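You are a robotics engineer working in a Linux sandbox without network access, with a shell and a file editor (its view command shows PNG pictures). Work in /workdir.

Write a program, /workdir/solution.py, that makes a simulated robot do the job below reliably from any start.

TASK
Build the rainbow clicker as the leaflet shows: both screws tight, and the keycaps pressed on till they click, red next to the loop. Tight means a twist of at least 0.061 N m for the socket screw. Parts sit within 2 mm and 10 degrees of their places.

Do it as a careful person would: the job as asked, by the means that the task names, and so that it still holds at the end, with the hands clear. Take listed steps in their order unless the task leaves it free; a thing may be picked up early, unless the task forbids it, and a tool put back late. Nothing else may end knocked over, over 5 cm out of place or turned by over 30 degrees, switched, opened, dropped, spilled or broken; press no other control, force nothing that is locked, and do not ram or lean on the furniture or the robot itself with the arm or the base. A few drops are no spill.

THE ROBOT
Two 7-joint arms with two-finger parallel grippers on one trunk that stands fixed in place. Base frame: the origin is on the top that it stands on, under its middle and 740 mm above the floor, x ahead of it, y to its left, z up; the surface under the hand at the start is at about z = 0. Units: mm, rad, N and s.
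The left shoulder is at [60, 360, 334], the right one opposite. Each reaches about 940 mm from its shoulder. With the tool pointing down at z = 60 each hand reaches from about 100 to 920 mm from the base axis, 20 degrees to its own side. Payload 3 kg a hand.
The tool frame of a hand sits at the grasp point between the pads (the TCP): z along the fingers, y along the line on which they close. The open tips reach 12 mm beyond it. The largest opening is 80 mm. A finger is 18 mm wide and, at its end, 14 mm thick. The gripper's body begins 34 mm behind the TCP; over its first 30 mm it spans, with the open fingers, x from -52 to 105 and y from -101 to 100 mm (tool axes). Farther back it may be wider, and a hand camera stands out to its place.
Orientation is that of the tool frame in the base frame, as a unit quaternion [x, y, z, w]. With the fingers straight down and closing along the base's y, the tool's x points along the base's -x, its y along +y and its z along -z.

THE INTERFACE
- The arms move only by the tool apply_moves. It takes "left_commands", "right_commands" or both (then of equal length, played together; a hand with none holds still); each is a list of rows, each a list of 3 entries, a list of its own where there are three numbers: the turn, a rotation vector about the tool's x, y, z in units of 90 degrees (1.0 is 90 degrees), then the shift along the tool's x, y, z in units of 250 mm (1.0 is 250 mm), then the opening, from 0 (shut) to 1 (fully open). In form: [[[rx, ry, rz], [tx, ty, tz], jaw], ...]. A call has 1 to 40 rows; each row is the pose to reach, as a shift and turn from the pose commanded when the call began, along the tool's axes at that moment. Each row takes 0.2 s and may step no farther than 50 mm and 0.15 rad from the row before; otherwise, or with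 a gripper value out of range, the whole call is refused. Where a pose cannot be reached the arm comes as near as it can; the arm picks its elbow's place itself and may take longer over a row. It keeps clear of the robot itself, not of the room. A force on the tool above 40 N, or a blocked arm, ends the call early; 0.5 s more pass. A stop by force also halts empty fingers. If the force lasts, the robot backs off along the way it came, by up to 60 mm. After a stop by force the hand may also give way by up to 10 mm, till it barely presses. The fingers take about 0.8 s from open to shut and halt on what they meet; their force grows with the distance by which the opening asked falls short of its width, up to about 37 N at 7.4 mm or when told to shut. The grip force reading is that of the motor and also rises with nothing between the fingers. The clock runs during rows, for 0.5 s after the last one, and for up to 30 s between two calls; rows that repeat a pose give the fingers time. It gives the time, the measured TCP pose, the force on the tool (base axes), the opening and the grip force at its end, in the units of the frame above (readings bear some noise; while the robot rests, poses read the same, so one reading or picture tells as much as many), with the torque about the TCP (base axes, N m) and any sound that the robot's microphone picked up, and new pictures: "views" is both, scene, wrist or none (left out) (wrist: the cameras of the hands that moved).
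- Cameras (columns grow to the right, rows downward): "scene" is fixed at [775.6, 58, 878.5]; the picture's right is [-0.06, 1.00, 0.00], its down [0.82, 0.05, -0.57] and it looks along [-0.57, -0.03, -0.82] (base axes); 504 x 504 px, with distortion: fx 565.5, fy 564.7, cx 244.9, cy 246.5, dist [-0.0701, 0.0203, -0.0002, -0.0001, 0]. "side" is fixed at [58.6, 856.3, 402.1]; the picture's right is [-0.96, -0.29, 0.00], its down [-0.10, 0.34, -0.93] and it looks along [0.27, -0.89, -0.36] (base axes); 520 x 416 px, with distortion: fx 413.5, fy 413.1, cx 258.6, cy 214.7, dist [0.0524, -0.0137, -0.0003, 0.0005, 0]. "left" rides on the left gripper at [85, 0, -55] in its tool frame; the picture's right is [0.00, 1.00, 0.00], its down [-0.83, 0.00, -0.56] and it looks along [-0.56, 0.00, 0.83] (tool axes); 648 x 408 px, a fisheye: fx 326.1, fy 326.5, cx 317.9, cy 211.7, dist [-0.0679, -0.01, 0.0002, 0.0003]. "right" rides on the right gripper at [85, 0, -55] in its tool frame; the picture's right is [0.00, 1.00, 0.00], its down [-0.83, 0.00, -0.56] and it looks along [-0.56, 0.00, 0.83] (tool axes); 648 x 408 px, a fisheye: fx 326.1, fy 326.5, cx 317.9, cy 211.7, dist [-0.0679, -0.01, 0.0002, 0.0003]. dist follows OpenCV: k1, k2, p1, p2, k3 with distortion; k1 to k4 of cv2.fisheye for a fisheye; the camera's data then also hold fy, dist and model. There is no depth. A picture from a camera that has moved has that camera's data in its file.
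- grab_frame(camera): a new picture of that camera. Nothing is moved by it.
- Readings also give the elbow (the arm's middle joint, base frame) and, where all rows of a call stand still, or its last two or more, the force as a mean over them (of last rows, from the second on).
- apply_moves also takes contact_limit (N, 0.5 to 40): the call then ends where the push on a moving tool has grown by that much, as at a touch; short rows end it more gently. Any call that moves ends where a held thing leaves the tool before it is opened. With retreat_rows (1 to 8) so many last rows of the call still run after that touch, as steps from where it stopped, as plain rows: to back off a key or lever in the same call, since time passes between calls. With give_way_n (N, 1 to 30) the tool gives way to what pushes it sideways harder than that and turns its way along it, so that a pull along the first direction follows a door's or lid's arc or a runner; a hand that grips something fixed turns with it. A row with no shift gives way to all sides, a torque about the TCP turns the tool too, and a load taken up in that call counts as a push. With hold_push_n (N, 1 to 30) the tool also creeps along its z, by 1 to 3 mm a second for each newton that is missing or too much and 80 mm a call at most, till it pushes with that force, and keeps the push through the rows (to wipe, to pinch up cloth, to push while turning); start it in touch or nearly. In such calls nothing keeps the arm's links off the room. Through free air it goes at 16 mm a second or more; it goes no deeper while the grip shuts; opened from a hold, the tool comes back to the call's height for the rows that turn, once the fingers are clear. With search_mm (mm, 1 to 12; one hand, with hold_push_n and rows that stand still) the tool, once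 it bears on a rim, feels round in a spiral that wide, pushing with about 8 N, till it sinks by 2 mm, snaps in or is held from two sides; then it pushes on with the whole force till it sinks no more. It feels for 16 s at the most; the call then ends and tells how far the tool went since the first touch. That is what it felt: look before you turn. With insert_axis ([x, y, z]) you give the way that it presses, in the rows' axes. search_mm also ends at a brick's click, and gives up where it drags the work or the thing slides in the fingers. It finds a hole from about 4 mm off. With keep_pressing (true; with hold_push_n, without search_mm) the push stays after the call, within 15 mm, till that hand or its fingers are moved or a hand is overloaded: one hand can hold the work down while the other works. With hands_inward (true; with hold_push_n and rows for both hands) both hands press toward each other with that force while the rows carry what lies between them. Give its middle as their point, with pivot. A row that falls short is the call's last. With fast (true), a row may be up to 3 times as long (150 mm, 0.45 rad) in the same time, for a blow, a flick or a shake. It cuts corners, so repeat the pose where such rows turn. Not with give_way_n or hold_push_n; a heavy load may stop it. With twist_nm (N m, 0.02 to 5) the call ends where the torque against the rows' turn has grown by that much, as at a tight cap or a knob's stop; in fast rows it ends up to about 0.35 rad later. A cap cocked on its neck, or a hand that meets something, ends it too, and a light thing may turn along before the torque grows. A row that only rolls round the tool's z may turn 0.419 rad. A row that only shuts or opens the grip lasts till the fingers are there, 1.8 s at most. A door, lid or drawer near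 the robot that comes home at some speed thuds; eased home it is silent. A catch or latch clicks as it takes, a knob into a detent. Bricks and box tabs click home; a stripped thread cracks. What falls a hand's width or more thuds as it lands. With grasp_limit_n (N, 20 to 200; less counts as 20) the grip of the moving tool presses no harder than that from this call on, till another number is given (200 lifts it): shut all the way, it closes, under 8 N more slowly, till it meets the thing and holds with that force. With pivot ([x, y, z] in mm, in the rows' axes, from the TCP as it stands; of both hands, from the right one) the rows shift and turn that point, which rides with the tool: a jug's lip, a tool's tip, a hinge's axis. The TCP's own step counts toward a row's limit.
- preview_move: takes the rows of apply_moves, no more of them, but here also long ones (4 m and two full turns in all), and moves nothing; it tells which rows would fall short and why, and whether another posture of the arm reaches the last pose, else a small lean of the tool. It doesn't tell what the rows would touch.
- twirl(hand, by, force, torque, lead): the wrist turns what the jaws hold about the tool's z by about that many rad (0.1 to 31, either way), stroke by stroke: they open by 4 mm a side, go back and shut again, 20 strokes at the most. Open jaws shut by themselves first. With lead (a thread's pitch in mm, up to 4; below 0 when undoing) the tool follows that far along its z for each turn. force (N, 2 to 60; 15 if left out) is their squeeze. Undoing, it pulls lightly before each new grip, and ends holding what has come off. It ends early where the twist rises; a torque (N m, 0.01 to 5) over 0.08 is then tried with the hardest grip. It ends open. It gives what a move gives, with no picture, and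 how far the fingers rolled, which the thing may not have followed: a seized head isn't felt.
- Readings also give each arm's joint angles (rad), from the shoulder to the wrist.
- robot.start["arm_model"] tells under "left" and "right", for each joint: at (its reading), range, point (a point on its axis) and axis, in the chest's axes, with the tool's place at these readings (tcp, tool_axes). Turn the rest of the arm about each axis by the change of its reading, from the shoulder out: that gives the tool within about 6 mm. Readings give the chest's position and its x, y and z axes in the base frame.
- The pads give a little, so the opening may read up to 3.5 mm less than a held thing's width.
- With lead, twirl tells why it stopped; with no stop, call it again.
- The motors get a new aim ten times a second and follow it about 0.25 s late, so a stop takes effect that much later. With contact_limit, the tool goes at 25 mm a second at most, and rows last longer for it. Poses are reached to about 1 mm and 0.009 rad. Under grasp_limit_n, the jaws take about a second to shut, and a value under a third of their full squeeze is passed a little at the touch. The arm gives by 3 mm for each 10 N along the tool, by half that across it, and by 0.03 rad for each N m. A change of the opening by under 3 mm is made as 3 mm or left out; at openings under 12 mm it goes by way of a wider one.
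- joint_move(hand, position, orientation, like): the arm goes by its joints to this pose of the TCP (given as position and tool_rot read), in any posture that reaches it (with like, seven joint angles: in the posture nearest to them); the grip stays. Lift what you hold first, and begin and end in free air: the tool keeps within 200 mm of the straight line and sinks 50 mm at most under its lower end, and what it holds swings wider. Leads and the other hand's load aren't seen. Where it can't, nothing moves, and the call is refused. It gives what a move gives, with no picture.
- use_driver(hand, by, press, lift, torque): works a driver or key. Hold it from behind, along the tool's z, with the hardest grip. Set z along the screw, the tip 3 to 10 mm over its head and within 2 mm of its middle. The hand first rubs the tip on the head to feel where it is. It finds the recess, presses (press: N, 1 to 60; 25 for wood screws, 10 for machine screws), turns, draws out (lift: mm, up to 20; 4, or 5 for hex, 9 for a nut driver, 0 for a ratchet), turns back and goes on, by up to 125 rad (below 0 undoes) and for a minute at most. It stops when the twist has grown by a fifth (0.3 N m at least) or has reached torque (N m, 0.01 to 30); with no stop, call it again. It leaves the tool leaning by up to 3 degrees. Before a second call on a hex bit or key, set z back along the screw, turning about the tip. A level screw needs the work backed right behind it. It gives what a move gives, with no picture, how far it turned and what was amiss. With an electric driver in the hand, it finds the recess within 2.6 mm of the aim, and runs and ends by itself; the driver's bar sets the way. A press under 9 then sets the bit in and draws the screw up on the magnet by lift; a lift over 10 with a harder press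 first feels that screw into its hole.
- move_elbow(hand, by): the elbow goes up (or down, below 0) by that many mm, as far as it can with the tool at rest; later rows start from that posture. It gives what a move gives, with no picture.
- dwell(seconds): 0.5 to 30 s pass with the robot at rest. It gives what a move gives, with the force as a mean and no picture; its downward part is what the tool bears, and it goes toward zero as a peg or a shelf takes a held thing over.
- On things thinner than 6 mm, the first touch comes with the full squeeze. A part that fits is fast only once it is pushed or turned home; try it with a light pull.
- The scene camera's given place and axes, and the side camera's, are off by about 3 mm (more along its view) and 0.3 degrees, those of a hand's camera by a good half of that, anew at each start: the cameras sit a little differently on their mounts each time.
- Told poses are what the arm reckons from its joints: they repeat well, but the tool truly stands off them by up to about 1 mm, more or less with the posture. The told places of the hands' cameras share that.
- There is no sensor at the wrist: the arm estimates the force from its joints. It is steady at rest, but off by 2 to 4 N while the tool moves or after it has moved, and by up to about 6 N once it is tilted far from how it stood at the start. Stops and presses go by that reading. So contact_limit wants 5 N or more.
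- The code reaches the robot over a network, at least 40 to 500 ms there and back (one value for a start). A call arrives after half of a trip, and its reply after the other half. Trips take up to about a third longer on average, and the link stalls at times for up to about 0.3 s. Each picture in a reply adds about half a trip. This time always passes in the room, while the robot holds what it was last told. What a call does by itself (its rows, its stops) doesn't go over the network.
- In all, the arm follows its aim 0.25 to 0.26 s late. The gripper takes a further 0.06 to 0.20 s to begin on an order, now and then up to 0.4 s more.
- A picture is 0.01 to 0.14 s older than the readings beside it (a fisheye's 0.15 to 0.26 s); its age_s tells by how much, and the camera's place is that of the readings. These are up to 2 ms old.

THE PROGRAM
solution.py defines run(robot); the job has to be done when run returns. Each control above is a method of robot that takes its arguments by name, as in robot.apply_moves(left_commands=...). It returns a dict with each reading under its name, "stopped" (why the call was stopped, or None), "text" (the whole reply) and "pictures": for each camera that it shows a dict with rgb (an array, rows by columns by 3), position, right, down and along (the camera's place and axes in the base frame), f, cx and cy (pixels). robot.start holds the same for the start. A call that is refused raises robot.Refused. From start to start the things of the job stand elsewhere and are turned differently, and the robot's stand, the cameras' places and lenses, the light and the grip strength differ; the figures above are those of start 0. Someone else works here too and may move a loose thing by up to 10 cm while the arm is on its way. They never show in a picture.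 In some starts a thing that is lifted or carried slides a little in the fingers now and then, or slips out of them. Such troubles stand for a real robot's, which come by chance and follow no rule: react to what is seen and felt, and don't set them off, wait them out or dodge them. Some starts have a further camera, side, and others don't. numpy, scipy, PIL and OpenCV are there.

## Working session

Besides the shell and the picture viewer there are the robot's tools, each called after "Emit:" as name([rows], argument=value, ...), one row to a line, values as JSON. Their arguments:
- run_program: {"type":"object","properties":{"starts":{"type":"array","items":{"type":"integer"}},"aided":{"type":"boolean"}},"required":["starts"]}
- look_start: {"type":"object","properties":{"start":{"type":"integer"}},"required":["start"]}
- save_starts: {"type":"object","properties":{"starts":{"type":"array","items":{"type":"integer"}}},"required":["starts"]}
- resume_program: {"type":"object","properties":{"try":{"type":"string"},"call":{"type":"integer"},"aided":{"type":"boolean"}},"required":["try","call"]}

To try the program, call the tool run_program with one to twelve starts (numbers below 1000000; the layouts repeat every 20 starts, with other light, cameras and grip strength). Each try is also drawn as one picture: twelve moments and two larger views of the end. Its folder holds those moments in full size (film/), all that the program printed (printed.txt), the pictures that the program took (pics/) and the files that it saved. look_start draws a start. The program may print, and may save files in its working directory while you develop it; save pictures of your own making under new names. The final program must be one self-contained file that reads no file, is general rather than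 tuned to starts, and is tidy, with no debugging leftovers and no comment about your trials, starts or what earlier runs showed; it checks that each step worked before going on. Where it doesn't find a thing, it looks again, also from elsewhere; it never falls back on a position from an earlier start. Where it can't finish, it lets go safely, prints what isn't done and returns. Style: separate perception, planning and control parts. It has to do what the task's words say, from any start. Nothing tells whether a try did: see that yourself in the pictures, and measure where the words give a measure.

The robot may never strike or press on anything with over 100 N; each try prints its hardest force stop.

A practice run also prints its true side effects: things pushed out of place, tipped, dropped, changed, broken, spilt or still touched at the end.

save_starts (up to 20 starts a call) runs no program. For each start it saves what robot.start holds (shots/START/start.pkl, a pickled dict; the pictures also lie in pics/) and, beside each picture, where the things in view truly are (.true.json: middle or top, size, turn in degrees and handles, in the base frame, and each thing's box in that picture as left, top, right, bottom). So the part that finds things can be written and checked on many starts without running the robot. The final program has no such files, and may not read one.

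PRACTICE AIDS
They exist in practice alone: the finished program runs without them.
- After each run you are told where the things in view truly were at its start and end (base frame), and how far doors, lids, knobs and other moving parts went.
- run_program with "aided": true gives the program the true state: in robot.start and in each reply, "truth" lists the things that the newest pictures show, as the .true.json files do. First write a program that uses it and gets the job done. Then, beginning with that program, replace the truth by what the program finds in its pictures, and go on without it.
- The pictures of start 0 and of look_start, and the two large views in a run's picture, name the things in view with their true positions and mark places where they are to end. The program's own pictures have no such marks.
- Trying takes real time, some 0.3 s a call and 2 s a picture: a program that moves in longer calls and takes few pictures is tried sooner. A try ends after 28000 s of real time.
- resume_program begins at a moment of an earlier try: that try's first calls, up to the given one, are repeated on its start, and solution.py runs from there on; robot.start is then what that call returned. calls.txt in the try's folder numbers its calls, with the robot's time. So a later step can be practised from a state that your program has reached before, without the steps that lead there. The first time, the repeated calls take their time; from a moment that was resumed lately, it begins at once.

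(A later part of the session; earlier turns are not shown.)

```bash
cd /workdir && cat src/7_job.py; cat dev/hooks.py dev/chaos.py
```

```text
# ======================================================================================
# The job: finding things
# ======================================================================================

# Camera places (for the left hand) and tilts from which the whole table is seen.
SURVEY = [(400, 400, 380, 34), (270, 300, 370, 42), (270, 150, 370, 48), (400, 110, 380, 32)]
# The hand's yaws and tilts for seeing the case from all round.
KIT_LOOKS = np.array([(0, 0), (-80, 10), (0, 40), (90, 0), (170, 10)]) * DEG


class Scout:
    """Takes the cameras round the table and keeps the model of the room up to date."""

    def __init__(self, robot):
        self.arms = {hand: Arm(robot, hand) for hand in HANDS}
        chest = Pose(robot.start["chest position"], turn(turn_vector(np.transpose(robot.start["chest axes"]))))
        self.chains = {hand: Chain(robot.start["arm_model"][hand], chest) for hand in HANDS}
        self.world = self.handling = self.pilot = self.loop_side = None
        self.dead_ends, self.surveys = [], 0
        self.shaken = False  # whether the mat may have slid

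    def survey_poses(self, hand):
        """The poses of a survey; each later survey looks from somewhat elsewhere."""
        stray = min(self.surveys, 1) * leaning(2.4 * self.surveys)[:, 0]
        for x, y, z, tilt in SURVEY:
            axes = tool_axes(0.3 * stray[1], tilt * DEG)
            yield Pose([x, y * SIDE[hand], z] + 30 * stray - axes @ CAMERA_PLACE, axes)

    def first_survey(self):
        for arm in self.arms.values():
            above = raised(arm.pose, 345)
            arm.follow([between(arm.pose, above), between(above, parking(arm.hand))])
        views = []
        for hand in ("left", "right"):
            for pose in self.survey_poses(hand):
                self.arms[hand].move(pose)
                views.append(self.arms[hand].look())
            if hand == "left":
                self.arms[hand].move(parking(hand))
        self.surveys += 1
        return views

    def survey(self):
        views = []
        for hand in sorted(HANDS, key=lambda hand: hand != self.pilot.active):
            for pose in self.survey_poses(hand):
                with suppress(NoWay):
                    views.append(self.view([Option(0, hand, [pose], 80.0)], "the table"))
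        self.surveys += 1
        return views

    def view(self, options, what):
        _, arm = self.pilot.take(options, f"see {what}")
        view = arm.look()
        if arm.load:
            view.cover(arm.load.kind.boxes(view.tool @ arm.load.held, 2))
        return view

    def kit_views(self, hand, looks):
        views = []
        for yaw, tilt in looks:
            with suppress(NoWay):
                views.append(self.view(self.handling.overviews(hand, -SIDE[hand] * yaw, tilt), "the kit"))
        return views

    def fit_kit(self, views, plate, case, height_slack):
        """Measures the kit and the cameras; gives the kit's frame and the top plate's pose."""
        (plate, case), mounts = calibrate(views, [PLATE, case_shape()], [plate, case], height_slack)
        kit = Pose([*case.p[:2], (case.p[2] - CASE_HEIGHT + plate.p[2] - PLATE_REST[2]) / 2], leaning(case.yaw))
        for hand, arm in self.arms.items():
            own = [view for view in views if view.hand == hand]
            arm.mount, arm.gains = mounts[hand], arm.gains * white_balance(own, kit)
            for view in own:
                arm.corrected(view)
        return kit, Pose([*plate.p[:2], kit.p[2] + PLATE_REST[2]], plate.R)

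    def furnish(self, world, plate, views, active):
        """Takes up a new model of the room, with the parts that the views show."""
        world.parts = [Part(TOP_PLATE, plate, measured=True, flat=True)]
        planner = Planner(self.chains, world)
        self.world, self.handling, self.pilot = world, Handling(planner), Pilot(self.arms, planner, active)
        for kind in STOCK:
            self.note(kind, sightings(views, kind, world))

    def feel_case(self, hand):
        """How much higher than it looks a hand feels the top of the case to be."""
        option, arm = self.pilot.take(self.handling.touches(self.world.case.p, [hand], 12.0), "touch the case")
        arm.settle(option.poses[1].shifted(UP * 3), tolerance=1)
        arm.press(6)
        error = arm.lowest - self.world.case.p[2]
        arm.nudge(UP * 25)
        return error

    def learn_table(self):
        views = self.first_survey()
        plate = spot_plate(views, 18)
        if plate is None:
            raise Setback("cannot find the kit")
        plate = search(views, PLATE, [plate], lattice(*[np.arange(-4, 5)] * 2, np.arange(-8, 9, 2)))[0]
        kit, plate = self.fit_kit(views, plate, plate @ Pose(UP * CASE_HEIGHT - PLATE_REST), 50)
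        scenery = find_leaflet(views, kit), find_cloths(views, kit)
        self.furnish(World(kit, *scenery), plate, views, "right")
        for hand in ("right", "left"):
            views += self.kit_views(hand, KIT_LOOKS)
        kit, plate = self.fit_kit(views, plate, self.world.case, 50)
        self.world.move_kit(kit)
        self.world.move_case(kit.shifted(UP * CASE_HEIGHT))
        errors = []
        for hand in ("left", "right"):
            with suppress(NoWay):
                errors.append(self.feel_case(hand))
        rise = UP * np.mean([error for error in errors if abs(error) < 2.8] or [0])
        kit, plate = self.fit_kit(views, plate.shifted(rise), self.world.case.shifted(rise), 0.02)
        self.furnish(World(kit, *scenery), plate, views, self.pilot.active)
        self.loop_side = loop_side(views, self.world.case)

    def find_case_again(self):
        views = self.kit_views(self.pilot.active or "left", KIT_LOOKS[:3])
        case = views and fit_case(views, clicker_shape(self.world.parts, self.world.surface), self.world.case, span=45)
        self.shaken = False
        if not case:
            raise Lost("cannot find the case")
        self.world.move_case(case)

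    def trust(self, kind, place):
        """What is left of the trust in a place after the times that no such part was to be had there."""
        return 0.6 ** sum(other is kind and norm(place - at) < 20 for other, at in self.dead_ends)

    def note(self, kind, seen):
        """Takes the likeliest of the sightings and of the known loose parts of a kind as its parts."""
        parts = self.world.loose(kind)
        for place, backing in seen:
            if all(norm((place - part.place)[:2]) > 14 for part in parts):
                parts.append(Part(kind, kind.posed(place, np.eye(3)), backing * self.trust(kind, place)))
        others = [part for part in self.world.parts if part not in parts]
        missing = STOCK.get(kind, 1) - sum(part.kind is kind for part in others)
        spare = 2 if missing and kind in (SWITCH, SCREW) else 0
        self.world.parts = others + sorted(parts, key=lambda part: -part.backing)[:missing + spare]

    def locate(self, kind):
        """Finds a loose part of a kind and measures how it lies. The screwdriver is first looked for in its holder."""
        for attempt in range(4):
            if attempt > 1:
                self.world.trim_cloths()
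            if attempt:
                self.note(kind, sightings(self.survey(), kind, self.world))
            if kind is DRIVER and not any(part.flat for part in self.world.loose(kind)):
                self.world.parts.append(Part(kind, self.world.holder, 3.0, flat=True))
            for _ in range(6):
                part = max(self.world.loose(kind), key=lambda part: part.backing, default=None)
                if part and self.examine(part):
                    self.note(kind, [])
                    return part
        raise Lost(f"cannot find the {kind.name}")

    def examine(self, part):
        """Looks at a part from close by. If it is not there, notes what is to be seen round about."""
        kind, place, views, seen = part.kind, part.place, [], []
        while len(views) < 4:
            views.append(self.view(self.handling.looks(place, views, [part]), f"the {kind.name}"))
            if len(views) < (2 if kind.faces else 3):
                continue
            (pose, score), flat = refit(views, kind, part.pose) if part.flat else (None, 0), True
            if score > kind.convincing:
                break
            seen = sightings(views[-2:], kind, self.world, place, 140)
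            near = [at for at, _ in seen if norm((at - place)[:2]) < 30]
            if near:
                pose, score, flat = fit_part(views, kind, min(near, key=lambda at: norm(at - place)), self.world)
            if not near or score < kind.convincing / 2 or (flat and score > kind.convincing + 0.1):
                break
        known = [other.place for other in self.world.loose(kind) if other.measured and other is not part]
        if score > kind.convincing and all(norm(pose(kind.middle) - at) > 6 for at in known):
            part.backing = part.backing if part.measured else max(part.backing, 1.0)
            part.pose, part.flat, part.measured = pose, flat, True
            return True
        self.dead_ends.append((kind, place))
        self.world.parts.remove(part)
        self.note(kind, [(at, 0.8 * backing) for at, backing in seen if backing > 0.35])
        return False

    def examine_neighbours(self, part):
        """Measures the parts round a part that are known only roughly; tells whether there were any."""
        rough = [other for other in self.world.neighbours(part) if not other.measured]
        for other in rough:
            if other in self.world.parts:
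                with suppress(NoWay):
                    self.examine(other)
        return bool(rough)


# ---- practice hooks
import pickle, time, sys, traceback
np.set_printoptions(precision=2, suppress=True, linewidth=200)
_log = open('log.txt', 'w'); _S = dict(t=0., n=0, truth=None, t0=time.time(), job=None)
def log(*a): print(f"{_S['t']:6.1f}", *[round(float(x), 2) if isinstance(x, (float, np.floating)) else x for x in a], file=_log, flush=True)
def P(p): return f"{p.p.round(2)} y{p.yaw/DEG:.1f} t{p.tilt/DEG:.1f}" if p else None
def hook(cls, name):
    def deco(f):
        g = getattr(cls, name) if cls else globals()[name]
        w = lambda *a, **k: f(g, *a, **k)
        setattr(cls, name, w) if cls else globals().__setitem__(name, w)
    return deco
@hook(Arm, 'play')
def _(f, s, *a, **k):
    r = f(s, *a, **k); _S['t'] = s.reply['time_s']
    if (r and 'torque' not in r) or s.reply.get('heard'): log('   STOP' if r else '   HEARD', s.hand, r and r.split('hand): ')[-1].split('; the comm')[0], s.reply.get('heard'), s.reading('contact_force'), s.width)
    return r
@hook(Arm, 'look')
def _(f, s):
    if _S['t'] - _S.get('begun', 1e9) > 900: raise TimeoutError
    v = f(s); v.n = _S['n']; _S['n'] += 1; v.truth = _S['truth'] = s.reply.get('truth'); w = _S['job'].world
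    pickle.dump(dict(pic=v.picture, hand=s.hand, p=s.pose.p, R=s.pose.R, width=s.width, mount=s.mount, gains=s.gains, truth=v.truth, t=_S['t'],
                     kit=w and (w.kit.p, w.kit.R), case=w and (w.case.p, w.case.R), q=s.joints, held=s.load and (s.load.kind.name, s.load.held.p, s.load.held.R)), open(f'v{v.n:03d}.pkl', 'wb'))
    return v
@hook(Arm, 'can_pass')
def _(f, s, poses):
    g = s.robot.preview_move; box = []
    class Spy:
        Refused = s.robot.Refused
        def preview_move(_, **k):
            try: box.append(g(**k))
            except Exception as e: box.append(dict(text=repr(e))); raise
            return box[-1]
    real = s.robot; s.robot = Spy()
    try: r = f(s, poses)
    finally: s.robot = real
    if not r: log('   preview no', s.hand, P(poses[-1]), len(poses[::-(len(poses) // 20 + 1)]), box[-1]['text'].split('(', 1)[-1][:90].replace('\n', ' ').replace('the arm would meet the ', ''))
    return r
@hook(Pilot, 'assume')
def _(f, s, arm, q):
    q0 = arm.joints; r = f(s, arm, q); _S['t'] = arm.reply['time_s']
    if not r or np.abs(arm.joints - q).max() > 0.2: log('   POSTURE', arm.hand, r, q0, q, arm.joints)
    return r
@hook(Pilot, 'change_posture')
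def _(f, s, o, q):
    t = _S['t']; r = f(s, o, q)
    if _S['t'] > t + 1: log('   change', r, f"{_S['t'] - t:.0f}s")
    return r
@hook(Pilot, 'take')
def _(f, s, options, what, *x):
    t = time.process_time(); o, a = f(s, options, what, *x); t = time.process_time() - t
    if not what.startswith(('see the kit', 'park', 'see the table')) or t > 3: log('  take', what, o.hand, f'c{o.cost:.0f}', P(o.poses[-1]), a.joints.round(1), f'cpu{t:.1f}')
    return o, a
@hook(Scout, '__init__')
def _(f, s, robot): f(s, robot); _S['job'] = s
_old = Setback.__init__
def _new(s, *a): _old(s, *a); log('SETBACK', *a, f"v{_S['n']-1}")
Setback.__init__ = _new
def T(kind, place):
    nm = {'switch': 'key switch', 'screw': 'socket screw', 'screwdriver': 'hex screwdriver', 'top plate': 'top plate'}.get(kind.name, 'keycap')
    ts = [t for t in _S['truth'] or [] if t['name'] == nm]
    if not ts: return ''
    t = min(ts, key=lambda t: norm(place - t['centre'])); return f"TRUE {(t['centre'] - place).round(1)} y{t['yaw']} t{t['tilt']}"
def C(kind, pose): return pose(UP * (kind.corners[:, 2].max() + kind.corners[:, 2].min()) / 2)
@hook(None, 'fit_part')
def _(f, views, kind, place, world):
    r = f(views, kind, place, world); log('  fit', kind.name, [v.n for v in views], P(r[0]), f's{r[1]:.2f}', r[2], T(kind, C(kind, r[0]))); return r
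@hook(Scout, 'learn_table')
def _(f, s):
    f(s); log('kit', P(s.world.kit), ' '.join(f'{p.kind.name[:3]}{p.place[:2].round()}{p.backing:.2f}' for p in s.world.parts))
_last = {}
@hook(None, 'align')
def _(f, views, shape, pose, *a, **k):
    r = f(views, shape, pose, *a, **k); fr = sys._getframe(2).f_code.co_name
    fr = sys._getframe(3).f_code.co_name if fr == 'refit' else fr
    if fr not in ('fit_part', 'examine', '<listcomp>', 'fit_plate', 'fit_driver', 'fit_case', 'best_near'):
        kind = next((k for k in [SWITCH, SCREW, TOP_PLATE, DRIVER] + CAPS if k.shape is shape), None)
        log('   ', fr, f'v{views[-1].n}', 'd', ((r.p - pose.p) @ views[-1].tool.levelled().R), (pose.twist_to(r)[3:] / DEG).round(1), f'ag{agreement(views, shape, r)[0]:.2f} es{edge_share(views, shape, r):.2f}', T(kind, C(kind, r)) if kind else '')
        pickle.dump((views[-1].n, fr, shape.solids, shape.marks, shape.pitch, r.p, r.R), open('fits.pkl', 'ab'))
    return r
@hook(None, 'fit_driver')
def _(f, v, e):
    r = f(v, e); log('    fit_driver', f'v{v.n}', r and ((r.p - e.p) @ v.tool.levelled().R, (e.twist_to(r)[3:] / DEG).round(1), T(DRIVER, C(DRIVER, r)))); return r
@hook(Arm, 'press')
def _(f, s, depth):
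    z = s.pose.p[2]; r = f(s, depth); log('    press', depth, 'went', z - s.pose.p[2], 'to', s.pose.p[2] - _S['job'].world.kit.p[2], s.reading('contact_force'), s.width); return r
@hook(Arm, 'grip')
def _(f, s, o):
    f(s, o)
    if o == 0: log('    grip', s.width, s.reading('contact_force'), s.reading('finger_force'))
KINDS = {k.name: k for k in [SWITCH, SCREW, TOP_PLATE, DRIVER] + CAPS}
def enc(x):
    if isinstance(x, Kind): return ('K', x.name)
    if isinstance(x, (Pose, Box, Part, World)): return ('O', type(x).__name__, {k: enc(v) for k, v in vars(x).items()})
    return [enc(v) for v in x] if isinstance(x, list) else x
def dec(x):
    if isinstance(x, tuple) and x[0] == 'K': return KINDS[x[1]]
    if isinstance(x, tuple) and x[0] == 'O': o = object.__new__(globals()[x[1]]); vars(o).update({k: dec(v) for k, v in x[2].items()}); return o
    return [dec(v) for v in x] if isinstance(x, list) else x
@hook(Job, 'attempt')
def _(f, s, step, **k):
    n = _S['step'] = _S.get('step', -1) + 1; arg = getattr(step, 'args', [''])[-1]
    _S['t'] = max(a.reply['time_s'] for a in s.arms.values())
    log('STEP', n, getattr(step, 'func', step).__name__, getattr(arg, 'name', arg), f"real {time.time() - _S['t0']:.0f}")
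    if s.world: pickle.dump(dict(step=n, t=_S['t'], world=enc(s.world), loop=s.loop_side, active=s.pilot.active, arms={h: (a.mount, a.gains, a.opening, bool(a.load)) for h, a in s.arms.items()}), open(f's{n}.pkl', 'wb'))
    _S['begun'] = _S['t']
    try: return f(s, step, **k)
    except Exception as e:
        log('GIVEUP', repr(e)); _S['begun'] = 1e9; _S['bad'] = _S.get('bad', 0) + 1; print('GIVEUP', n)
        if not isinstance(e, (Setback, TimeoutError)): log(traceback.format_exc())
        if _S['bad'] > 2: raise SystemExit
        for _ in range(3):
            with suppress(Setback):
                s.recover(None)
                if s.loaded: s.put_down(s.loaded)
                break
RESUME = None
@hook(Job, 'steps')
def _(f, s):
    steps = list(f(s))
    if RESUME:
        d = pickle.loads(RESUME[0]); s.world = dec(d['world']); s.loop_side = d['loop']; s.surveys = 1; _S['step'] = d['step'] - 1
        pl = Planner(s.chains, s.world); s.handling, s.pilot = Handling(pl), Pilot(s.arms, pl, d['active'])
        for h, (m, g, o, l) in d['arms'].items():
            a = s.arms[h]; a.mount, a.gains, a.opening = m, g, o; a.load = next(p for p in s.world.parts if p.held) if l else None
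        steps = steps[d['step']:RESUME[1]]
    return steps
@hook(None, 'run')
def _(f, robot):
    try: f(robot)
    except BaseException as e: log(traceback.format_exc()); print('CRASH', repr(e)[:150])
@hook(Scout, 'feel_case')
def _(f, s, hand):
    r = f(s, hand); log('  felt', hand, r, 'case z', s.world.case.p[2]); return r
@hook(None, 'loop_side')
def _(f, views, case):
    log('  loop', [round(edge_share(views, LOOP, case @ Pose([111 * side, 0, 0])), 2) for side in (-1, 1)]); return f(views, case)
@hook(Arm, 'spin')
def _(f, s, tip, angles, **k):
    c = _S['job'].world.case; a = c.inverse(s.pose(tip)); F = s.reading('contact_force'); y = s.pose; t = s.reading('torque')[2]
    r = f(s, tip, angles, **k)
    if 'twist_nm' in k: log('    spin', a.round(1), F[2], '->', c.inverse(s.pose(tip)).round(1), s.reading('contact_force').round(), 'tw', t, s.reading('torque')[2], 'by', s.turned_from(y), 'STOP' * r)
    return r
@hook(Job, 'measure_tip')
def _(f, s, arm, *a):
    h = arm.load.held; f(s, arm, *a); log('    tip', h.p, '->', arm.load.held.p)
@hook(Arm, 'raise_elbow')
def _(f, s):
    q = s.joints; f(s); log('   elbow', q, s.joints)
@hook(Arm, 'press_till_click')
def _(f, s):
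    f(s); log('    click', s.clicked, 'at', s.pose.p[2] - _S['job'].world.kit.p[2])
@hook(Arm, 'feel_round')
def _(f, s):
    p = s.pose.p; f(s); log('    feel_round', s.pose.p - p, s.reading('contact_force'))
@hook(None, 'screw_shows')
def _(f, v, c, seat):
    r = f(v, c, seat); log('    screw_shows', f'v{v.n}', r, T(SCREW, c(seat.p + UP * 8.4))); return r
@hook(None, 'fit_case')
def _(f, views, shape, e, **k):
    r = f(views, shape, e, **k); log('    fit_case', f'v{views[-1].n}', r and (e.twist_to(r)[[0, 1, 5]] / [1, 1, DEG]), r and f'ag{agreement(views, shape, r)[0]:.2f} es{edge_share(views, shape, r):.2f}')
    if r: pickle.dump((views[-1].n, 'measure_case', shape.solids, shape.marks, shape.pitch, r.p, r.R), open('fits.pkl', 'ab'))
    return r
# practice only: lets parts fall on the way
_C = dict(rng=None, left=None, done={})
CHAOS = {'top plate': (1, 1), 'screwdriver': (0.7, 1), 'switch': (0.15, 1), 'screw': (0.25, 1), 'cap': (0.15, 1)}
@hook(Handler, 'pick')
def _(f, s, part, option, arm):
    if _C['rng'] is None: _C['rng'] = np.random.default_rng(int(abs(part.place.sum()) * 1000))
    k = part.kind.name if part.kind.name in CHAOS else 'cap'; p, most = CHAOS[k]
    _C['left'] = int(_C['rng'].integers(4, {'top plate': 9, 'screwdriver': 22}.get(k, 14))) if _C['done'].get(k, 0) < most and _C['rng'].random() < p else None
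    _C['k'] = k
    return f(s, part, option, arm)
@hook(Arm, 'run')
def _(f, s, poses, **k):
    if not s.load or _C['left'] is None or 'contact_limit' in k: return f(s, poses, **k)
    n = _C['left']
    if n > len(poses): _C['left'] -= len(poses); return f(s, poses, **k)
    _C['left'] = None; _C['done'][_C['k']] = _C['done'].get(_C['k'], 0) + 1
    o = s.pose.inverse; steps = [o @ p for p in poses[:n + 1]]; rows = s.rows(steps + steps[-1:] * 3)
    for r in rows[f'{s.hand}_commands'][max(0, n - 2):]: r[2] = min(1, (s.width + 8) / 80)
    s.reply = s.robot.apply_moves(**rows); _S['t'] = s.reply['time_s']
    log('CHAOS', s.load.kind.name, P(s.pose), s.reply.get('heard'))
    raise Bump('CHAOS')
```

```bash
cd /workdir && cat src/8_steps.py
```

```text
# ======================================================================================
# The job: taking parts and putting them down
# ======================================================================================

# Where to try, in this order, round a place at which something does not go in.
PROBES = np.vstack([np.zeros(3), ring(1, 0, 4)[[0, 2, 1, 3]], ring(2, 0, 2), square(2, 0)])


class Handler(Scout):
    """Takes parts, measures how they sit in the fingers, and puts them down."""

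    def __init__(self, robot):
        super().__init__(robot)
        self.fees = {kind: {(hand, kind.holds[0]): 0 for hand in HANDS} for kind in [*STOCK, DRIVER]}

    @property
    def loaded(self):
        """The arm that holds a part, if any."""
        return next((arm for arm in self.arms.values() if arm.load), None)

    def fetch(self, kind, tasks):
        """Takes a part in the hold that its tasks need, laying it down on the way if it lies badly."""
        fees = self.fees[kind] = self.handling.fees(kind, tasks)
        arm = self.loaded
        if arm:
            fee = self.handling.least_cost(tasks(arm.hand, arm.load))
            if arm.load.chances > 0 and fee < min(fees.values(), default=np.inf) + 50:
                return arm
            self.put_down(arm)
        if not fees:
            raise NoWay(f"neither hand can bring the {kind.name} to its place")
        for _ in range(5):
            part = self.locate(kind)
            if self.seize(part) or (self.examine_neighbours(part) and self.seize(part)):
                part.chances = 2
                return self.loaded
            if part.ready and kind not in STOCK:
                raise NoWay(f"found no way to take the {kind.name}")
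            self.shift(part)
        raise Setback(f"cannot get the {kind.name} to lie well")

    def seize(self, part):
        """Takes a part in its final hold, if it lies well for that."""
        grasps = self.handling.final_grasps(part, self.fees[part.kind]) if part.ready else []
        try:
            way = self.pilot.take(grasps, f"take the {part.kind.name}", 110 if part.kind in STOCK else np.inf)
        except NoWay:
            return False
        self.pick(part, *way)
        return True

    def shift(self, part):
        """Takes a part in any hold and puts it down where it lies better. If that is hard, makes room for it."""
        grasps, part.backing = self.handling.interim_grasps(part), 0.7 * part.backing
        others = {replace(option, cost=option.cost + 130): other for other in self.world.neighbours(part)
                  if other.measured for option in itertools.islice(self.handling.interim_grasps(other), 10)}
        for _ in range(4):
            try:
                option, arm = self.pilot.take([*itertools.islice(grasps, 30), *others], f"get at the {part.kind.name}")
            except NoWay:
                continue
            self.pick(others.get(option, part), option, arm)
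            return self.put_down(arm)
        if self.world.floor(part.place) > self.world.table and norm(from_base(part.place)) < 102:
            return self.shove_mat(part)
        raise NoWay(f"cannot get at the {part.kind.name}")

    def shove_mat(self, part):
        option, arm = self.pilot.take(self.handling.shoves(part), "push the mat")
        _, start, end = option.poses
        arm.settle(start, tolerance=1)
        self.shaken = True
        arm.nudge(end.p - start.p, pace=3, contact_limit=22)
        arm.nudge(0.2 * (start.p - end.p))
        arm.nudge(UP * 35)
        self.find_case_again()

    def pick(self, part, option, arm):
        kind, (above, grasp) = part.kind, option.poses
        view = arm.look()
        seen, score = refit([view], kind, part.pose)
        if view.sees(part.place) and score < 0:
            self.handling.failures.append(grasp)
            raise Setback(f"the {kind.name} is no longer where it was")
        if part.ready and grasp.R[2, 2] < -0.97 and kind not in (SCREW, DRIVER) and score > kind.convincing / 2:
            above, grasp, part.pose = (seen @ part.pose.inverse @ pose for pose in (above, grasp, part.pose))
        arm.move(above)
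        arm.settle(grasp)
        if kind is SCREW and part.flat:
            arm.press(2.5)
            part.pose = part.pose.shifted(UP * np.clip(arm.lowest - self.world.floor(part.place), -1.5, 1.5))
            arm.nudge(0.5 * UP)
        arm.grip(0.0)
        part.backing, part.measured, part.flat, part.chances = 2.0, False, False, 0
        if not 2.5 < arm.width < option.opening - 3:
            self.handling.failures.append(grasp)
            part.backing = self.trust(kind, part.place)
            self.dead_ends.append((kind, part.place))
            for neighbour in self.world.neighbours(part):
                neighbour.measured = False
            raise Setback(f"missed the {kind.name}")
        arm.load, part.held = part, squeezed(kind, arm.pose.inverse @ part.pose)
        arm.move(above, reach=10)

    def put_down(self, arm):
        """Frees a hand: the screwdriver goes back in its holder, the plate on its rest, the others on a free spot."""
        part = arm.load
        if part.kind is DRIVER:
            with suppress(NoWay, BadHold):
                return self.stow(arm)
        if part.kind is TOP_PLATE:
            options = self.handling.homings(arm.hand, part)
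        else:
            options = self.handling.releases(arm.hand, part, round(arm.width), self.fees[part.kind])
        option, _ = self.pilot.take(options, f"lay the {part.kind.name} down")
        arm.settle(option.poses[1].shifted(3 * UP), tolerance=1.5)
        arm.press(4)
        return self.let_go(arm)

    def stow(self, arm):
        """Stands the screwdriver in its holder."""
        driver, holder = arm.load, self.world.holder
        option, _ = self.pilot.take(self.handling.homings(arm.hand, driver), "reach the holder")
        view = arm.look()
        self.measure_hold(driver, [view])
        seen = align([view], HOLDER, sweep([view], HOLDER, holder, 9), LEVEL)
        if edge_share([view], HOLDER, seen) > 0.55:
            holder = seen
        home = Pose(holder.p, option.poses[1].R @ driver.held.R)
        self.feel_in(arm, home.shifted(UP * 10) @ driver.held.inverse, depth=HOLDER_HEIGHT - 6, spread=1.5)
        arm.press(12)
        self.let_go(arm, rise=50)
        driver.pose, driver.flat = home, True

    def let_go(self, arm, rise=28.0):
        part, arm.load = arm.load, None
        part.pose, part.held = arm.pose @ part.held, None
        arm.grip(max(arm.width + 9, 16))
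        arm.nudge(UP * rise)
        part.clicked, arm.clicked = arm.clicked and part.kind in CAPS, False
        return part

    def measure_hold(self, part, views):
        """Measures a held part in the last of some views, and rules it out of them all."""
        kind, pose = part.kind, fit_hold(views[-1], part.kind, part.held)
        if pose is None:
            raise BadHold(f"the {kind.name} has slid in the fingers")
        part.held = views[-1].tool.inverse @ pose
        for view in views:
            view.cover(kind.boxes(view.tool @ part.held, 0.5))

    def feel_in(self, arm, tool, depth, spread):
        """Lowers the held part by `depth` into its seat, trying a little aside where it meets the rim."""
        mouth = tool.p[2] + depth
        for offset in spread * PROBES:
            arm.settle(tool.shifted(tool.levelled().R @ offset + UP * (depth + 1.5)))
            for level in sorted({mouth - min(depth, 3), tool.p[2]}, reverse=True):
                arm.press(arm.pose.p[2] - level + 1)
                if arm.pose.p[2] > level + 1.4:
                    break
            else:
                return
            arm.nudge(UP * (mouth + 2 - arm.pose.p[2]))
        self.handling.failures.append(tool)
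        raise Setback(f"the {arm.load.kind.name} does not go in")

    def recover(self, setback):
        """Gets the hands off the table after a setback, and takes note of what they have lost or run into."""
        arm = self.loaded
        if arm:
            arm.grip(0.0)
        if arm and arm.width < 2:
            part = self.let_go(arm, rise=15)
            part.pose = part.kind.standing(part.pose, self.world.floor(part.place))
            return
        if isinstance(setback, Bump) and self.loop_side:
            self.handling.failures += self.pilot.latest[:2]
            self.shaken = True
        if arm:
            if arm.load.chances > 0 and isinstance(setback, NoWay):
                self.handling.handicaps[arm.hand] += 100
            arm.load.chances -= 2 if isinstance(setback, (BadHold, NoWay)) else 1
            arm.nudge(UP * 15)
            return
        for arm in self.arms.values():
            if arm.pose.p[2] < 150:
                if arm.opening == 0:
                    arm.grip(max(arm.width + 8, 14))
                arm.nudge(UP * 30)
        if isinstance(setback, NoWay) and self.pilot:
            with suppress(Setback):
                self.pilot.park()


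# ======================================================================================
# The job: the steps of the leaflet
# ======================================================================================

# Heights above the top of the case.
SWITCH_SEAT, CAP_SEAT = -5.0, 11.0
LOOSE_SCREW, TIGHT_SCREW = -0.3, -4.5
SOCKET_DEPTH = 3.5
DRIVEN_TIP = TIGHT_SCREW + 16.8 - SOCKET_DEPTH
# The least twist that the arm can tell from its own friction, well above what makes a screw tight (N m).
FIRM_TWIST = 0.25


class Job(Handler):
    """Builds the clicker step by step, checking each step."""

    def measure_case(self, views):
        case = fit_case(views, clicker_shape(self.world.parts, self.world.surface), self.world.case)
        if case is None or apart(case, self.world.case) > 3:
            self.shaken = True
            raise Setback("the case is not where it was")
        self.world.move_case(case)

    def aim(self, arm, tasks, asides=(0,)):
        """Brings the held part over its task and measures both there; gives the tool's poses for the task."""
        part, hold = arm.load, arm.load.held
        option, _ = self.pilot.take(tasks(arm.hand, part), f"bring the {part.kind.name} to its place")
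        seats = [self.world.case.inverse @ pose @ part.held for pose in option.poses[1:]]
        views = []
        for aside in asides:
            if aside:
                arm.move(option.poses[0] @ Pose([0, aside, 0]))
            views.append(arm.look())
        self.measure_hold(part, views)
        if norm(part.held.p - hold.p) > 20:
            raise BadHold(f"the {part.kind.name} has swung in the fingers")
        self.measure_case(views)
        return [self.world.case @ seat @ part.held.inverse for seat in seats]

    def sits(self, views, kind, seat):
        """Whether the views show a part of this kind in a seat."""
        pose = self.world.case @ seat
        if kind is SCREW:
            return any(screw_shows(view, self.world.case, seat) for view in views)
        if kind is TOP_PLATE:
            seen, score = refit(views, kind, pose)
        else:
            shape = Shape(standing_out(kind, BASE, self.world.surface - seat.p[2]), pitch=kind.shape.pitch)
            seen = align(views, shape, pose, LEVEL)
            score = agreement(views, shape, seen)[0]
        return score > 0.7 * kind.convincing and norm(seen.p - pose.p) < 2

    def confirm(self, part, seat, views):
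        """Checks by its click or by eye, from up to four sides, that a part sits in a seat, and takes note of it."""
        while not (part.clicked or views and self.sits(views[-1:], part.kind, seat)):
            if len(views) == 4:
                return False
            views.append(self.view(self.handling.looks(part.place, views, [part]), f"the {part.kind.name}"))
        part.seat, part.pose = seat, self.world.case @ seat
        self.note(part.kind, [])
        return True

    def build_in(self, insert, seat, kind):
        """Puts a part in a seat. A small one that was lost over the seat may sit in it already."""
        for part in self.world.loose(kind) if kind in STOCK else ():
            over = not part.measured and norm((part.pose.p - self.world.case(seat.p))[:2]) < 8
            if over and self.confirm(part, seat, []):
                return
        arm = insert(kind, seat)
        if not self.confirm(self.let_go(arm), seat, [arm.look()]):
            raise Setback(f"the {kind.name} does not sit in its place")

    def insert_switch(self, kind, seat):
        tasks = partial(self.handling.placings, seat, 28)
        arm = self.fetch(kind, tasks)
        self.feel_in(arm, *self.aim(arm, tasks), depth=5, spread=1.2)
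        return arm

    def insert_plate(self, kind, seat):
        tasks = partial(self.handling.placings, seat, 26)
        arm = self.fetch(kind, tasks)
        tool, = self.aim(arm, tasks, (-45, 45))
        arm.move(tool.shifted(UP * 20))
        self.feel_in(arm, tool, depth=5, spread=1.2)
        return arm

    def insert_screw(self, kind, seat):
        """Sets a screw's tip in its hole in the plate, through which it drops when let go."""
        tasks = partial(self.handling.placings, raised(seat, PLATE_SEAT), 12)
        arm = self.fetch(kind, tasks)
        tool, = self.aim(arm, tasks, (10,))
        arm.move(tool.shifted(UP * 12))
        self.feel_in(arm, tool.shifted(-UP * 3), depth=3, spread=0.7)
        return arm

    def insert_cap(self, kind, seat):
        """Sets a keycap on its stem, feeling for that if the cap stands high, and presses it down."""
        tasks = partial(self.handling.placings, seat, 24)
        arm = self.fetch(kind, tasks)
        tool, = self.aim(arm, tasks)
        arm.settle(tool.shifted(UP * 5))
        arm.press(5.5)
        if arm.pose.p[2] > tool.p[2] + 1.6 and not arm.clicked:
            arm.feel_round()
        arm.press_till_click()
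        return arm

    def measure_tip(self, arm, tool, spot):
        """Sets the driver's tip down on a spot of the plate to feel its height, then measures it there by eye."""
        driver = arm.load
        arm.settle(tool.shifted(spot + UP * 9 - tool(driver.held.p)), tolerance=2)
        for _ in range(3):
            height = arm.pose.p[2]
            arm.press(6.5)
            if height - arm.pose.p[2] < 5:
                break
        tip = along_sight(arm.pose(driver.held.p), arm.pose(CAMERA_PLACE), spot[2])
        driver.held = swung(driver.held, arm.pose.inverse(tip))
        arm.nudge(UP * 3.5)
        view = arm.look()
        driver.held = swung(driver.held, view.tool.inverse(fit_tip(view, view.tool @ driver.held)))
        view.cover(DRIVER.boxes(view.tool @ driver.held, 0.5))
        arm.nudge(UP * 13)
        self.measure_case([view])

    def stroke(self, arm, start, angle):
        """Sets the driver in, turns it and comes back. Gives the tip's height and whether the screw stood firm."""
        tip = arm.load.held.p
        arm.settle(start, tolerance=0.4)
        arm.nudge(-UP * 7, pace=2.5)
        if start.p[2] - arm.pose.p[2] > 6.6:
            raise Setback("the key misses the screw")
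        firm = (arm.spin(tip, strides(0, angle, 0.28), twist_nm=FIRM_TWIST)
                and arm.spin(tip, strides(0, 0.5, 0.1), twist_nm=FIRM_TWIST))
        height = self.world.case.inverse(arm.pose(tip))[2]
        # A key that is wedged in its socket lifts the work with it; a wiggle lets that drop.
        back = [0, 0] + firm * [-0.06, -0.12, -0.18, -0.09, 0, 0.06, 0.12, 0]
        back += list(strides(0, -arm.turned_from(start), 0.42))
        arm.spin(tip, back, rises=np.minimum(3.5 * np.arange(1, len(back) + 1), 7))
        return height, firm

    def tighten(self, x):
        """Turns a screw till it is down and has stood firm against two strokes."""
        tasks = partial(self.handling.strokes, [x, 0, DRIVEN_TIP])
        screw, = [part for part in self.world.seated(SCREW) if part.seat.p[0] == x]
        arm = self.fetch(DRIVER, tasks)
        poses = self.aim(arm, tasks)
        sixths, socket = len(poses) - 1, self.world.case.inverse @ poses[0] @ arm.load.held
        self.measure_tip(arm, poses[0], self.world.case([x - 13 * np.sign(x), 0, PLATE_SEAT]))
        tool = self.world.case @ socket @ arm.load.held.inverse
        arm.move(tool.shifted(UP * 14))
        lowest, firm, misses = [DRIVEN_TIP + LOOSE_SCREW - TIGHT_SCREW], 0, 0
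        while firm < 2:
            start = tool.shifted(0.8 * PROBES[misses % 5] + UP * (lowest[-1] + 5 - DRIVEN_TIP))
            height, stood = self.stroke(arm, start, stroke_angle(sixths))
            misses += height > lowest[-1] + 1.5
            lowest.append(np.clip(height, DRIVEN_TIP, lowest[-1]))
            firm += stood and height < DRIVEN_TIP + 2.5
            if firm < 2 and len(lowest) > 28 // sixths and lowest[-28 // sixths] - lowest[-1] < 0.3:
                self.handling.failures.append(tool)
                raise Setback("the screw does not turn")
        screw.seat = Pose([x, 0, TIGHT_SCREW])
        arm.load.chances = 2
        arm.nudge(UP * 20)

    def return_driver(self):
        if self.loaded:
            self.put_down(self.loaded)
        for _ in range(3):
            driver = self.locate(DRIVER)
            if driver.ready:
                return
            self.shift(driver)
        raise Setback("the screwdriver does not stay in its holder")

    def fit_cap(self, kind):
        """Presses a keycap on; if it has not clicked while it was held, once more with the fingertips."""
        if not self.world.seated(kind):
            self.build_in(self.insert_cap, Pose([-self.loop_side * POCKETS[CAPS.index(kind)], 0, CAP_SEAT]), kind)
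        cap, = self.world.seated(kind)
        if not cap.clicked:
            top = cap.pose(2 * kind.middle)
            option, arm = self.pilot.take(self.handling.touches(top, HANDS, 4.0), f"press the {kind.name}")
            arm.settle(option.poses[1].shifted(UP * 4), tolerance=1)
            arm.press(4)
            arm.press_till_click()
            arm.nudge(UP * 25)
            cap.clicked, arm.clicked = arm.clicked, False
        if not cap.clicked:
            cap.seat, cap.measured, cap.flat = None, True, True
            raise Setback(f"the {kind.name} does not click")

    def steps(self):
        yield "finding the kit", self.learn_table
        for number, x in enumerate(POCKETS, 1):
            yield f"switch {number}", partial(self.build_in, self.insert_switch, Pose([x, 0, SWITCH_SEAT]), SWITCH)
        yield "the top plate", partial(self.build_in, self.insert_plate, Pose(UP * PLATE_SEAT), TOP_PLATE)
        for number, x in enumerate(SCREW_HOLES, 1):
            yield f"screw {number}", partial(self.build_in, self.insert_screw, Pose([x, 0, LOOSE_SCREW]), SCREW)
        for number, x in enumerate(SCREW_HOLES, 1):
            yield f"tightening screw {number}", partial(self.tighten, x)
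        yield "putting the screwdriver back", self.return_driver
        for kind in CAPS:
            yield f"the {kind.name}", partial(self.fit_cap, kind)
        yield "checking that the screwdriver still stands", self.return_driver

    def attempt(self, step, patience=14):
        """Does a step, trying anew after each setback as long as the patience lasts."""
        if self.handling:
            self.handling.handicaps = dict.fromkeys(HANDS, 0)
        while True:
            try:
                if self.shaken:
                    self.find_case_again()
                return step()
            except Setback as setback:
                self.recover(setback)
                patience -= setback.weight
                if patience <= 0:
                    raise

    def withdraw(self):
        """Puts down whatever is still held and takes the hands clear."""
        if self.loaded:
            self.put_down(self.loaded)
        if self.pilot:
            self.pilot.park()

    def abandon(self):
        """Lowers whatever is still held till it touches something, and lets go of it there."""
        arm = self.loaded
        if arm:
            lowest = min(arm.lowest, (arm.pose @ arm.load.held)(arm.load.kind.corners)[:, 2].min())
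            arm.nudge(UP * (self.world.table - lowest), pace=15, contact_limit=7)
            self.let_go(arm, rise=80)

    def build(self):
        steps = list(self.steps())
        try:
            while steps:
                self.attempt(steps[0][1])
                steps.pop(0)
            print("The clicker is built.")
        except Setback as setback:
            print(f"Gave up: {setback}. Not done: {', '.join(name for name, _ in steps)}.")
        try:
            self.shaken = False
            self.attempt(self.withdraw, patience=6)
        except Setback as setback:
            print(f"The hands are not parked: {setback}.")
            self.abandon()


def run(robot):
    Job(robot).build()
```

```bash
cd /workdir && cat dev/t.sh dev/g.sh; grep -n "CHAOS\|STOP\|SETBACK\|GIVEUP\|^ *[0-9.]* STEP" runs/049_start100/log.txt | cut -c1-200 | head -60
```

```text
#!/bin/bash
# t.sh run:start from to [width]
awk -v a=$2 -v b=$3 '{t=$1+0; if(t>m)m=t} m>=a && m<=b' /workdir/runs/${1%%:*}_start${1##*:}/log.txt | sed -E 's/ +/ /g; s/\[ /[/g; s/ \]/]/g; s/ tw .* by//; s/array//g; s/ cpu[0-2]\..//; s/ the / /g' | cut -c1-${4:-130}
#!/bin/bash
# g.sh run_start pattern before after [count] [width]
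grep -m${5:-1} -B${3:-3} -A${4:-1} -- "$2" /workdir/runs/${1%%:*}_start${1##*:}/log.txt | sed -E 's/ +/ /g; s/\[ /[/g; s/ \]/]/g' | cut -c1-${6:-190}
1:   0.0 STEP 0 <lambda>  real 0
10: 116.4 STEP 1 build_in switch real 105
23: 192.9 STEP 2 build_in switch real 170
36: 242.4 STEP 3 build_in switch real 216
43: 265.5 CHAOS switch [317.3  32.6  61. ] y-72.7 t169.0 None
44: 265.5 SETBACK CHAOS v30
64: 358.7 STEP 4 build_in switch real 324
79: 442.4 STEP 5 build_in switch real 410
83: 454.7 SETBACK found no way to take the switch v47
101: 538.2 STEP 6 build_in switch real 508
138: 809.9    STOP right the force on the tool passed its limit at 102 N (the readings are from after the stop) None [ 0.3 -1.  -1.7] 79.8
139: 809.9 SETBACK the right arm was stopped: stopped in row 9 (right hand): the force on the tool passed its limit at 102 N (the readings are from after the stop); the commanded pose is now the measu
141: 839.1    STOP right the force on the tool passed its limit at 303 N (the readings are from after the stop) None [-1.  -0.9  0.5] 80.1
142: 839.1 SETBACK the right arm was stopped: stopped in row 11 (right hand): the force on the tool passed its limit at 303 N (the readings are from after the stop); the commanded pose is now the meas
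144: 863.9    STOP right the force on the tool passed its limit at 48 N (the readings are from after the stop) None [ 0.7 -1.7 -2.6] 80.1
145: 863.9 SETBACK the right arm was stopped: stopped in row 12 (right hand): the force on the tool passed its limit at 48 N (the readings are from after the stop); the commanded pose is now the measu
153: 964.3    STOP right the force on the tool passed its limit at 149 N (the readings are from after the stop) None [-0.1  0.  -0.9] 80.1
154: 964.3 SETBACK the right arm was stopped: stopped in row 11 (right hand): the force on the tool passed its limit at 149 N (the readings are from after the stop); the commanded pose is now the meas
156: 991.4    STOP right the force on the tool passed its limit at 144 N (the readings are from after the stop) None [ 1.4 -0.9 -0.9] 80.1
157: 991.4 SETBACK the right arm was stopped: stopped in row 13 (right hand): the force on the tool passed its limit at 144 N (the readings are from after the stop); the commanded pose is now the meas
159:1017.2    STOP right the force on the tool passed its limit at 241 N (the readings are from after the stop) None [-0.1 -0.4 -1.3] 80.1
160:1017.2 SETBACK the right arm was stopped: stopped in row 14 (right hand): the force on the tool passed its limit at 241 N (the readings are from after the stop); the commanded pose is now the meas
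170:1130.5    STOP right the force on the tool passed its limit at 146 N (the readings are from after the stop) None [-0.4 -1.7 -1.7] 80.1
171:1130.5 SETBACK the right arm was stopped: stopped in row 23 (right hand): the force on the tool passed its limit at 146 N (the readings are from after the stop); the commanded pose is now the meas
173:1157.4    STOP right the force on the tool passed its limit at 40 N (the readings are from after the stop) None [ 1.2 -1.3 -1.2] 80.1
174:1157.4 SETBACK the right arm was stopped: stopped in row 13 (right hand): the force on the tool passed its limit at 40 N (the readings are from after the stop); the commanded pose is now the measu
187:1272.0    STOP right the force on the tool passed its limit at 122 N (the readings are from after the stop) None [ 0.6  0.  -1.2] 80.1
188:1272.0 SETBACK the right arm was stopped: stopped in row 13 (right hand): the force on the tool passed its limit at 122 N (the readings are from after the stop); the commanded pose is now the meas
190:1298.7    STOP right the force on the tool passed its limit at 169 N (the readings are from after the stop) None [ 0.7 -0.6  0.1] 80.1
191:1298.7 SETBACK the right arm was stopped: stopped in row 13 (right hand): the force on the tool passed its limit at 169 N (the readings are from after the stop); the commanded pose is now the meas
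193:1327.5    STOP right the force on the tool passed its limit at 263 N (the readings are from after the stop) None [-0.9 -1.7  0.3] 79.8
194:1327.5 SETBACK the right arm was stopped: stopped in row 13 (right hand): the force on the tool passed its limit at 263 N (the readings are from after the stop); the commanded pose is now the meas
197:1356.5    STOP right the force on the tool passed its limit at 497 N (the readings are from after the stop) None [-0.8 -1.8  3.6] 80.1
198:1356.5 SETBACK the right arm was stopped: stopped in row 11 (right hand): the force on the tool passed its limit at 497 N (the readings are from after the stop); the commanded pose is now the meas
200:1383.3    STOP right the force on the tool passed its limit at 66 N (the readings are from after the stop) None [-0.1 -1.3  0.6] 79.8
201:1383.3 SETBACK the right arm was stopped: stopped in row 11 (right hand): the force on the tool passed its limit at 66 N (the readings are from after the stop); the commanded pose is now the measu
203:1412.4    STOP right the force on the tool passed its limit at 61 N (the readings are from after the stop) None [ 1.  -1.8 -0.3] 80.1
204:1412.4 SETBACK the right arm was stopped: stopped in row 23 (right hand): the force on the tool passed its limit at 61 N (the readings are from after the stop); the commanded pose is now the measu
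205:1414.0 GIVEUP Bump('the right arm was stopped: stopped in row 23 (right hand): the force on the tool passed its limit at 61 N (the readings are from after the stop); the commanded pose is now the 
206:1415.8 STEP 7 build_in top plate real 1332
210:1452.8 SETBACK the right arm fell short v193
214:1471.6 CHAOS top plate [272.3  28.5  56.4] y-85.2 t179.8 None
215:1471.6 SETBACK CHAOS v194
223:1496.5 SETBACK found no way to take the top plate v198
224:1496.5 SETBACK found no way to take the top plate v198
226:1511.8 SETBACK neither hand can bring the top plate to its place v198
227:1511.8 SETBACK neither hand can bring the top plate to its place v198
228:1511.8 SETBACK neither hand can bring the top plate to its place v198
229:1511.8 SETBACK neither hand can bring the top plate to its place v198
230:1511.8 SETBACK neither hand can bring the top plate to its place v198
231:1511.8 SETBACK neither hand can bring the top plate to its place v198
232:1511.8 GIVEUP NoWay('neither hand can bring the top plate to its place')
233:1511.8 STEP 8 build_in screw real 1417
238:1529.2 SETBACK found no way to take the screw v201
264:1639.1 SETBACK the screw does not sit in its place v211
280:1698.3 SETBACK found no way to take the screw v221
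298:1777.1    STOP left the force on the tool changed by as much as was asked None [ 0.9 -2.2  1.4] 6.9
299:1777.1 SETBACK the left arm was stopped: stopped in row 5 (left hand): the force on the tool changed by as much as was asked; the commanded pose now lies on the row's line, as far along as the too
313:1838.0 SETBACK the screw does not sit in its place v235
329:1904.0 SETBACK found no way to take the screw v245
```

```bash
cd /workdir && cat src/2_scene.py
```

```text
# ======================================================================================
# Perception: the kit and what stands round it
# ======================================================================================

MAT_THICKNESS = 8.0
MAT = (-270, -60, -20), (270, 180, 0)
CASE_HEIGHT = 16.0
PLATE_REST = np.array([0.0, 90.0, 15.0])
PLATE_SEAT = 7.5
POCKETS = 26.0 * (np.arange(6) - 2.5)
SCREW_HOLES = (-94.0, 94.0)
HOLDER_PLACE = np.array([235.0, 135.0, 0.0])
HOLDER_HEIGHT = 34.0


def plate_shape(top=0.0, solids=()):
    slab = "teal", oblong(208, 38, top - 6, 5), oblong(208, 38, top - 0.6, 5), oblong(207, 37, top, 4.5)
    marks = [square(14.6, top, x=x) for x in POCKETS] + [ring(2.55, top, x=x) for x in SCREW_HOLES]
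    return Shape([slab, *solids], marks, pitch=2)


def case_shape(solids=()):
    marks = [square(14.3, 0, x=x) for x in POCKETS] + [ring(2.3, 1.5, x=x) for x in SCREW_HOLES]
    pads = [oblong(16, 34, 1.5, 3, x) for x in SCREW_HOLES]
    return Shape(solids, marks + pads + [oblong(208, 38, 0, 5)], pitch=2)


PLATE = plate_shape()
LOOP = Shape(marks=[ring(9.3, -0.5), ring(4.3, -0.5)])
HOLDER = Shape([("black", square(22, 0, 3), square(22, HOLDER_HEIGHT, 3))], [ring(2.3, HOLDER_HEIGHT)], pitch=1)


def consensus(views, paint, points):
    """How surely the views that see each point show the paint there, and how many see it."""
    count = sum(view.sees(points) for view in views)
    return sum(view.read(view.paint(paint), points) for view in views) / np.maximum(count, 1), count


def spot_plate(views, height):
    """The rough pose of the top plate, or None."""
    xs, ys = np.arange(0, 650, 2.0), np.arange(-550, 550, 2.0)
    sure, _ = consensus(views, "teal", lattice(xs, ys, [height]))
    mask = np.uint8(sure.reshape(len(xs), len(ys)).T > 0.45)
    mask = cv2.morphologyEx(mask, cv2.MORPH_CLOSE, np.ones((3, 3)))
    found = []
    for contour in cv2.findContours(mask, cv2.RETR_EXTERNAL, cv2.CHAIN_APPROX_SIMPLE)[0]:
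        centre, (length, width), angle = cv2.minAreaRect(np.float32(contour * 2 + [xs[0], ys[0]]))
        if length < width:
            length, width, angle = width, length, angle + 90
        error = np.hypot(length - 208, 2 * (width - 38))
        found.append((error, Pose([*centre, height], leaning(angle * DEG % np.pi - np.pi))))
    error, pose = min(found, key=lambda entry: entry[0], default=(np.inf, None))
    return pose if error < 40 else None


def calibrate(views, shapes, poses, height_slack):
    """Fits level things, whose heights may be off by so much, and the cameras' mounts to all views together.

    Gives the things' poses and, for each hand, the twist from its camera's told pose to the true one.
    """
    mount_at = {hand: 6 * (len(shapes) + index) for index, hand in enumerate(HANDS)}
    first_view = 6 * (len(shapes) + len(HANDS))
    slack = np.r_[np.tile([50, 50, height_slack, 1e-5, 1e-5, 1], len(shapes)),
                  np.tile([0.8] * 3 + [0.005] * 3, len(HANDS)),
                  np.tile([0.4] * 3 + [0.0005] * 3, len(views))]
    expected = np.zeros(len(slack))
    for view in views:
        expected[mount_at[view.hand]:][:3] = view.told.inverse(view.tool(CAMERA_PLACE))
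    state = expected.copy()
    for reach in (5, 4, 3, 3, 2, 2, 1.5, 1.5):
        matrix, pull = np.diag(1 / slack ** 2), (expected - state) / slack ** 2
        for number, view in enumerate(views):
            mount, sway = mount_at[view.hand], first_view + 6 * number
            view.camera = view.told.nudged(state[mount:][:6] + state[sway:][:6])
            for index, shape in enumerate(shapes):
                pose = poses[index].nudged(state[6 * index:][:6])
                points, gains, offsets, _ = shape.misfit(view, pose, reach)
                rows = np.zeros((len(offsets), len(state)))
                rows[:, 6 * index:6 * index + 6] = twist_gains(pose, points, gains)
                rows[:, mount:mount + 6] = rows[:, sway:sway + 6] = -twist_gains(view.camera, points, gains)
                weighted = rows.T * robust_weights(offsets, reach)
                matrix += weighted @ rows
                pull += weighted @ offsets
        state += np.linalg.solve(matrix, pull)
    return ([pose.nudged(state[6 * index:][:6]) for index, pose in enumerate(poses)],
            {hand: state[at:at + 6] for hand, at in mount_at.items()})


def loop_side(views, case):
    """The sign of the case's x at the end that has the loop."""
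    return max((-1, 1), key=lambda side: edge_share(views, LOOP, case @ Pose([111 * side, 0, 0])))


def white_balance(views, kit):
    """The gains that make the mat grey in these views."""
    points = kit(lattice(np.arange(-250, 251, 20), [-40, 35, 50, 160], [0]))
    colours = np.vstack([view.read(view.rgb, points)[view.sees(points)] for view in views])
    colours = colours[colours.max(1) <= max(245, np.percentile(colours.max(1), 20))] + 1
    return np.float32(1 / np.median(colours / colours.mean(1, keepdims=True), 0))


LEAFLET_WIDTH, LEAFLET_HEIGHT, LEAFLET_LEAN = 420.0, 305.0, 30 * DEG


def find_leaflet(views, kit):
    """The frame at the middle of the leaflet's foot, with z up along the sheet."""
    def border(inset):
        side = LEAFLET_WIDTH / 2 - inset
        return np.vstack([lattice([0], np.linspace(-200, 200, 21), [inset]),
                          lattice([0], [-side, side], np.linspace(10, 130, 7))])

    def contrast(trial):
        axes = np.array([leaning(yaw, LEAFLET_LEAN) for yaw in trial[:, 2]])
        places = np.c_[trial[:, :2], np.full(len(trial), kit.p[2] - MAT_THICKNESS)]
        outer, inner = (consensus(views, "wood", border(s * gap) @ axes.transpose(0, 2, 1) + places[:, None])
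                        for s in (-1, 1))
        return ((outer[0] - inner[0]) * (outer[1] > 0) * (inner[1] > 0)).mean(1)

    best = np.r_[kit([0, 270, 0])[:2], 0]
    for gap, counts, steps in ((10, (10, 10, 5), (10, 20, 0.07)), (4, (4, 6, 4), (3, 4, 0.015))):
        trials = best + lattice(*[np.arange(-n, n + 1) * step for n, step in zip(counts, steps)])
        best = trials[contrast(trials).argmax()]
    return Pose([*best[:2], kit.p[2] - MAT_THICKNESS], leaning(best[2], LEAFLET_LEAN))


def find_cloths(views, kit):
    """Boxes round the cloths beside the mat, and round the boards that they lie on."""
    table = kit.p[2] - MAT_THICKNESS
    xs, ys = np.arange(0, 700, 8.0), np.arange(-750, 750, 8.0)
    ground = lattice(xs, ys, [table])

    def patches(paint, heights, allowed=True):
        votes = [consensus(views, paint, ground + UP * height) for height in heights]
        filled = np.any([(sure > 0.7) & (count >= 2) for sure, count in votes], 0) & allowed
        return cv2.morphologyEx(np.uint8(filled.reshape(len(xs), len(ys)).T), cv2.MORPH_OPEN, np.ones((3, 3)))

    boxes = []
    for contour in cv2.findContours(patches("yellow", (20, 30)), cv2.RETR_EXTERNAL, cv2.CHAIN_APPROX_SIMPLE)[0]:
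        if cv2.contourArea(contour) > 40:
            centre, size, angle = cv2.minAreaRect(np.float32(contour * 8 + [xs[0], ys[0]]))
            frame, half = Pose([*centre, table], leaning(angle * DEG)), np.array([*size, 0]) / 2
            boxes.append(Box(frame, -half, half + UP * 58, 3))
            near = (boxes[-1].distance(ground) < 55) & (Box(kit, *MAT).distance(ground) > 16)
            board = frame.inverse(ground[patches("plain", [MAT_THICKNESS], near).T.ravel() > 0])
            if len(board) > 30:
                boxes.append(Box(frame, np.minimum(board.min(0), -half), np.maximum(board.max(0), half) + UP * 5, 4))
    return boxes
```

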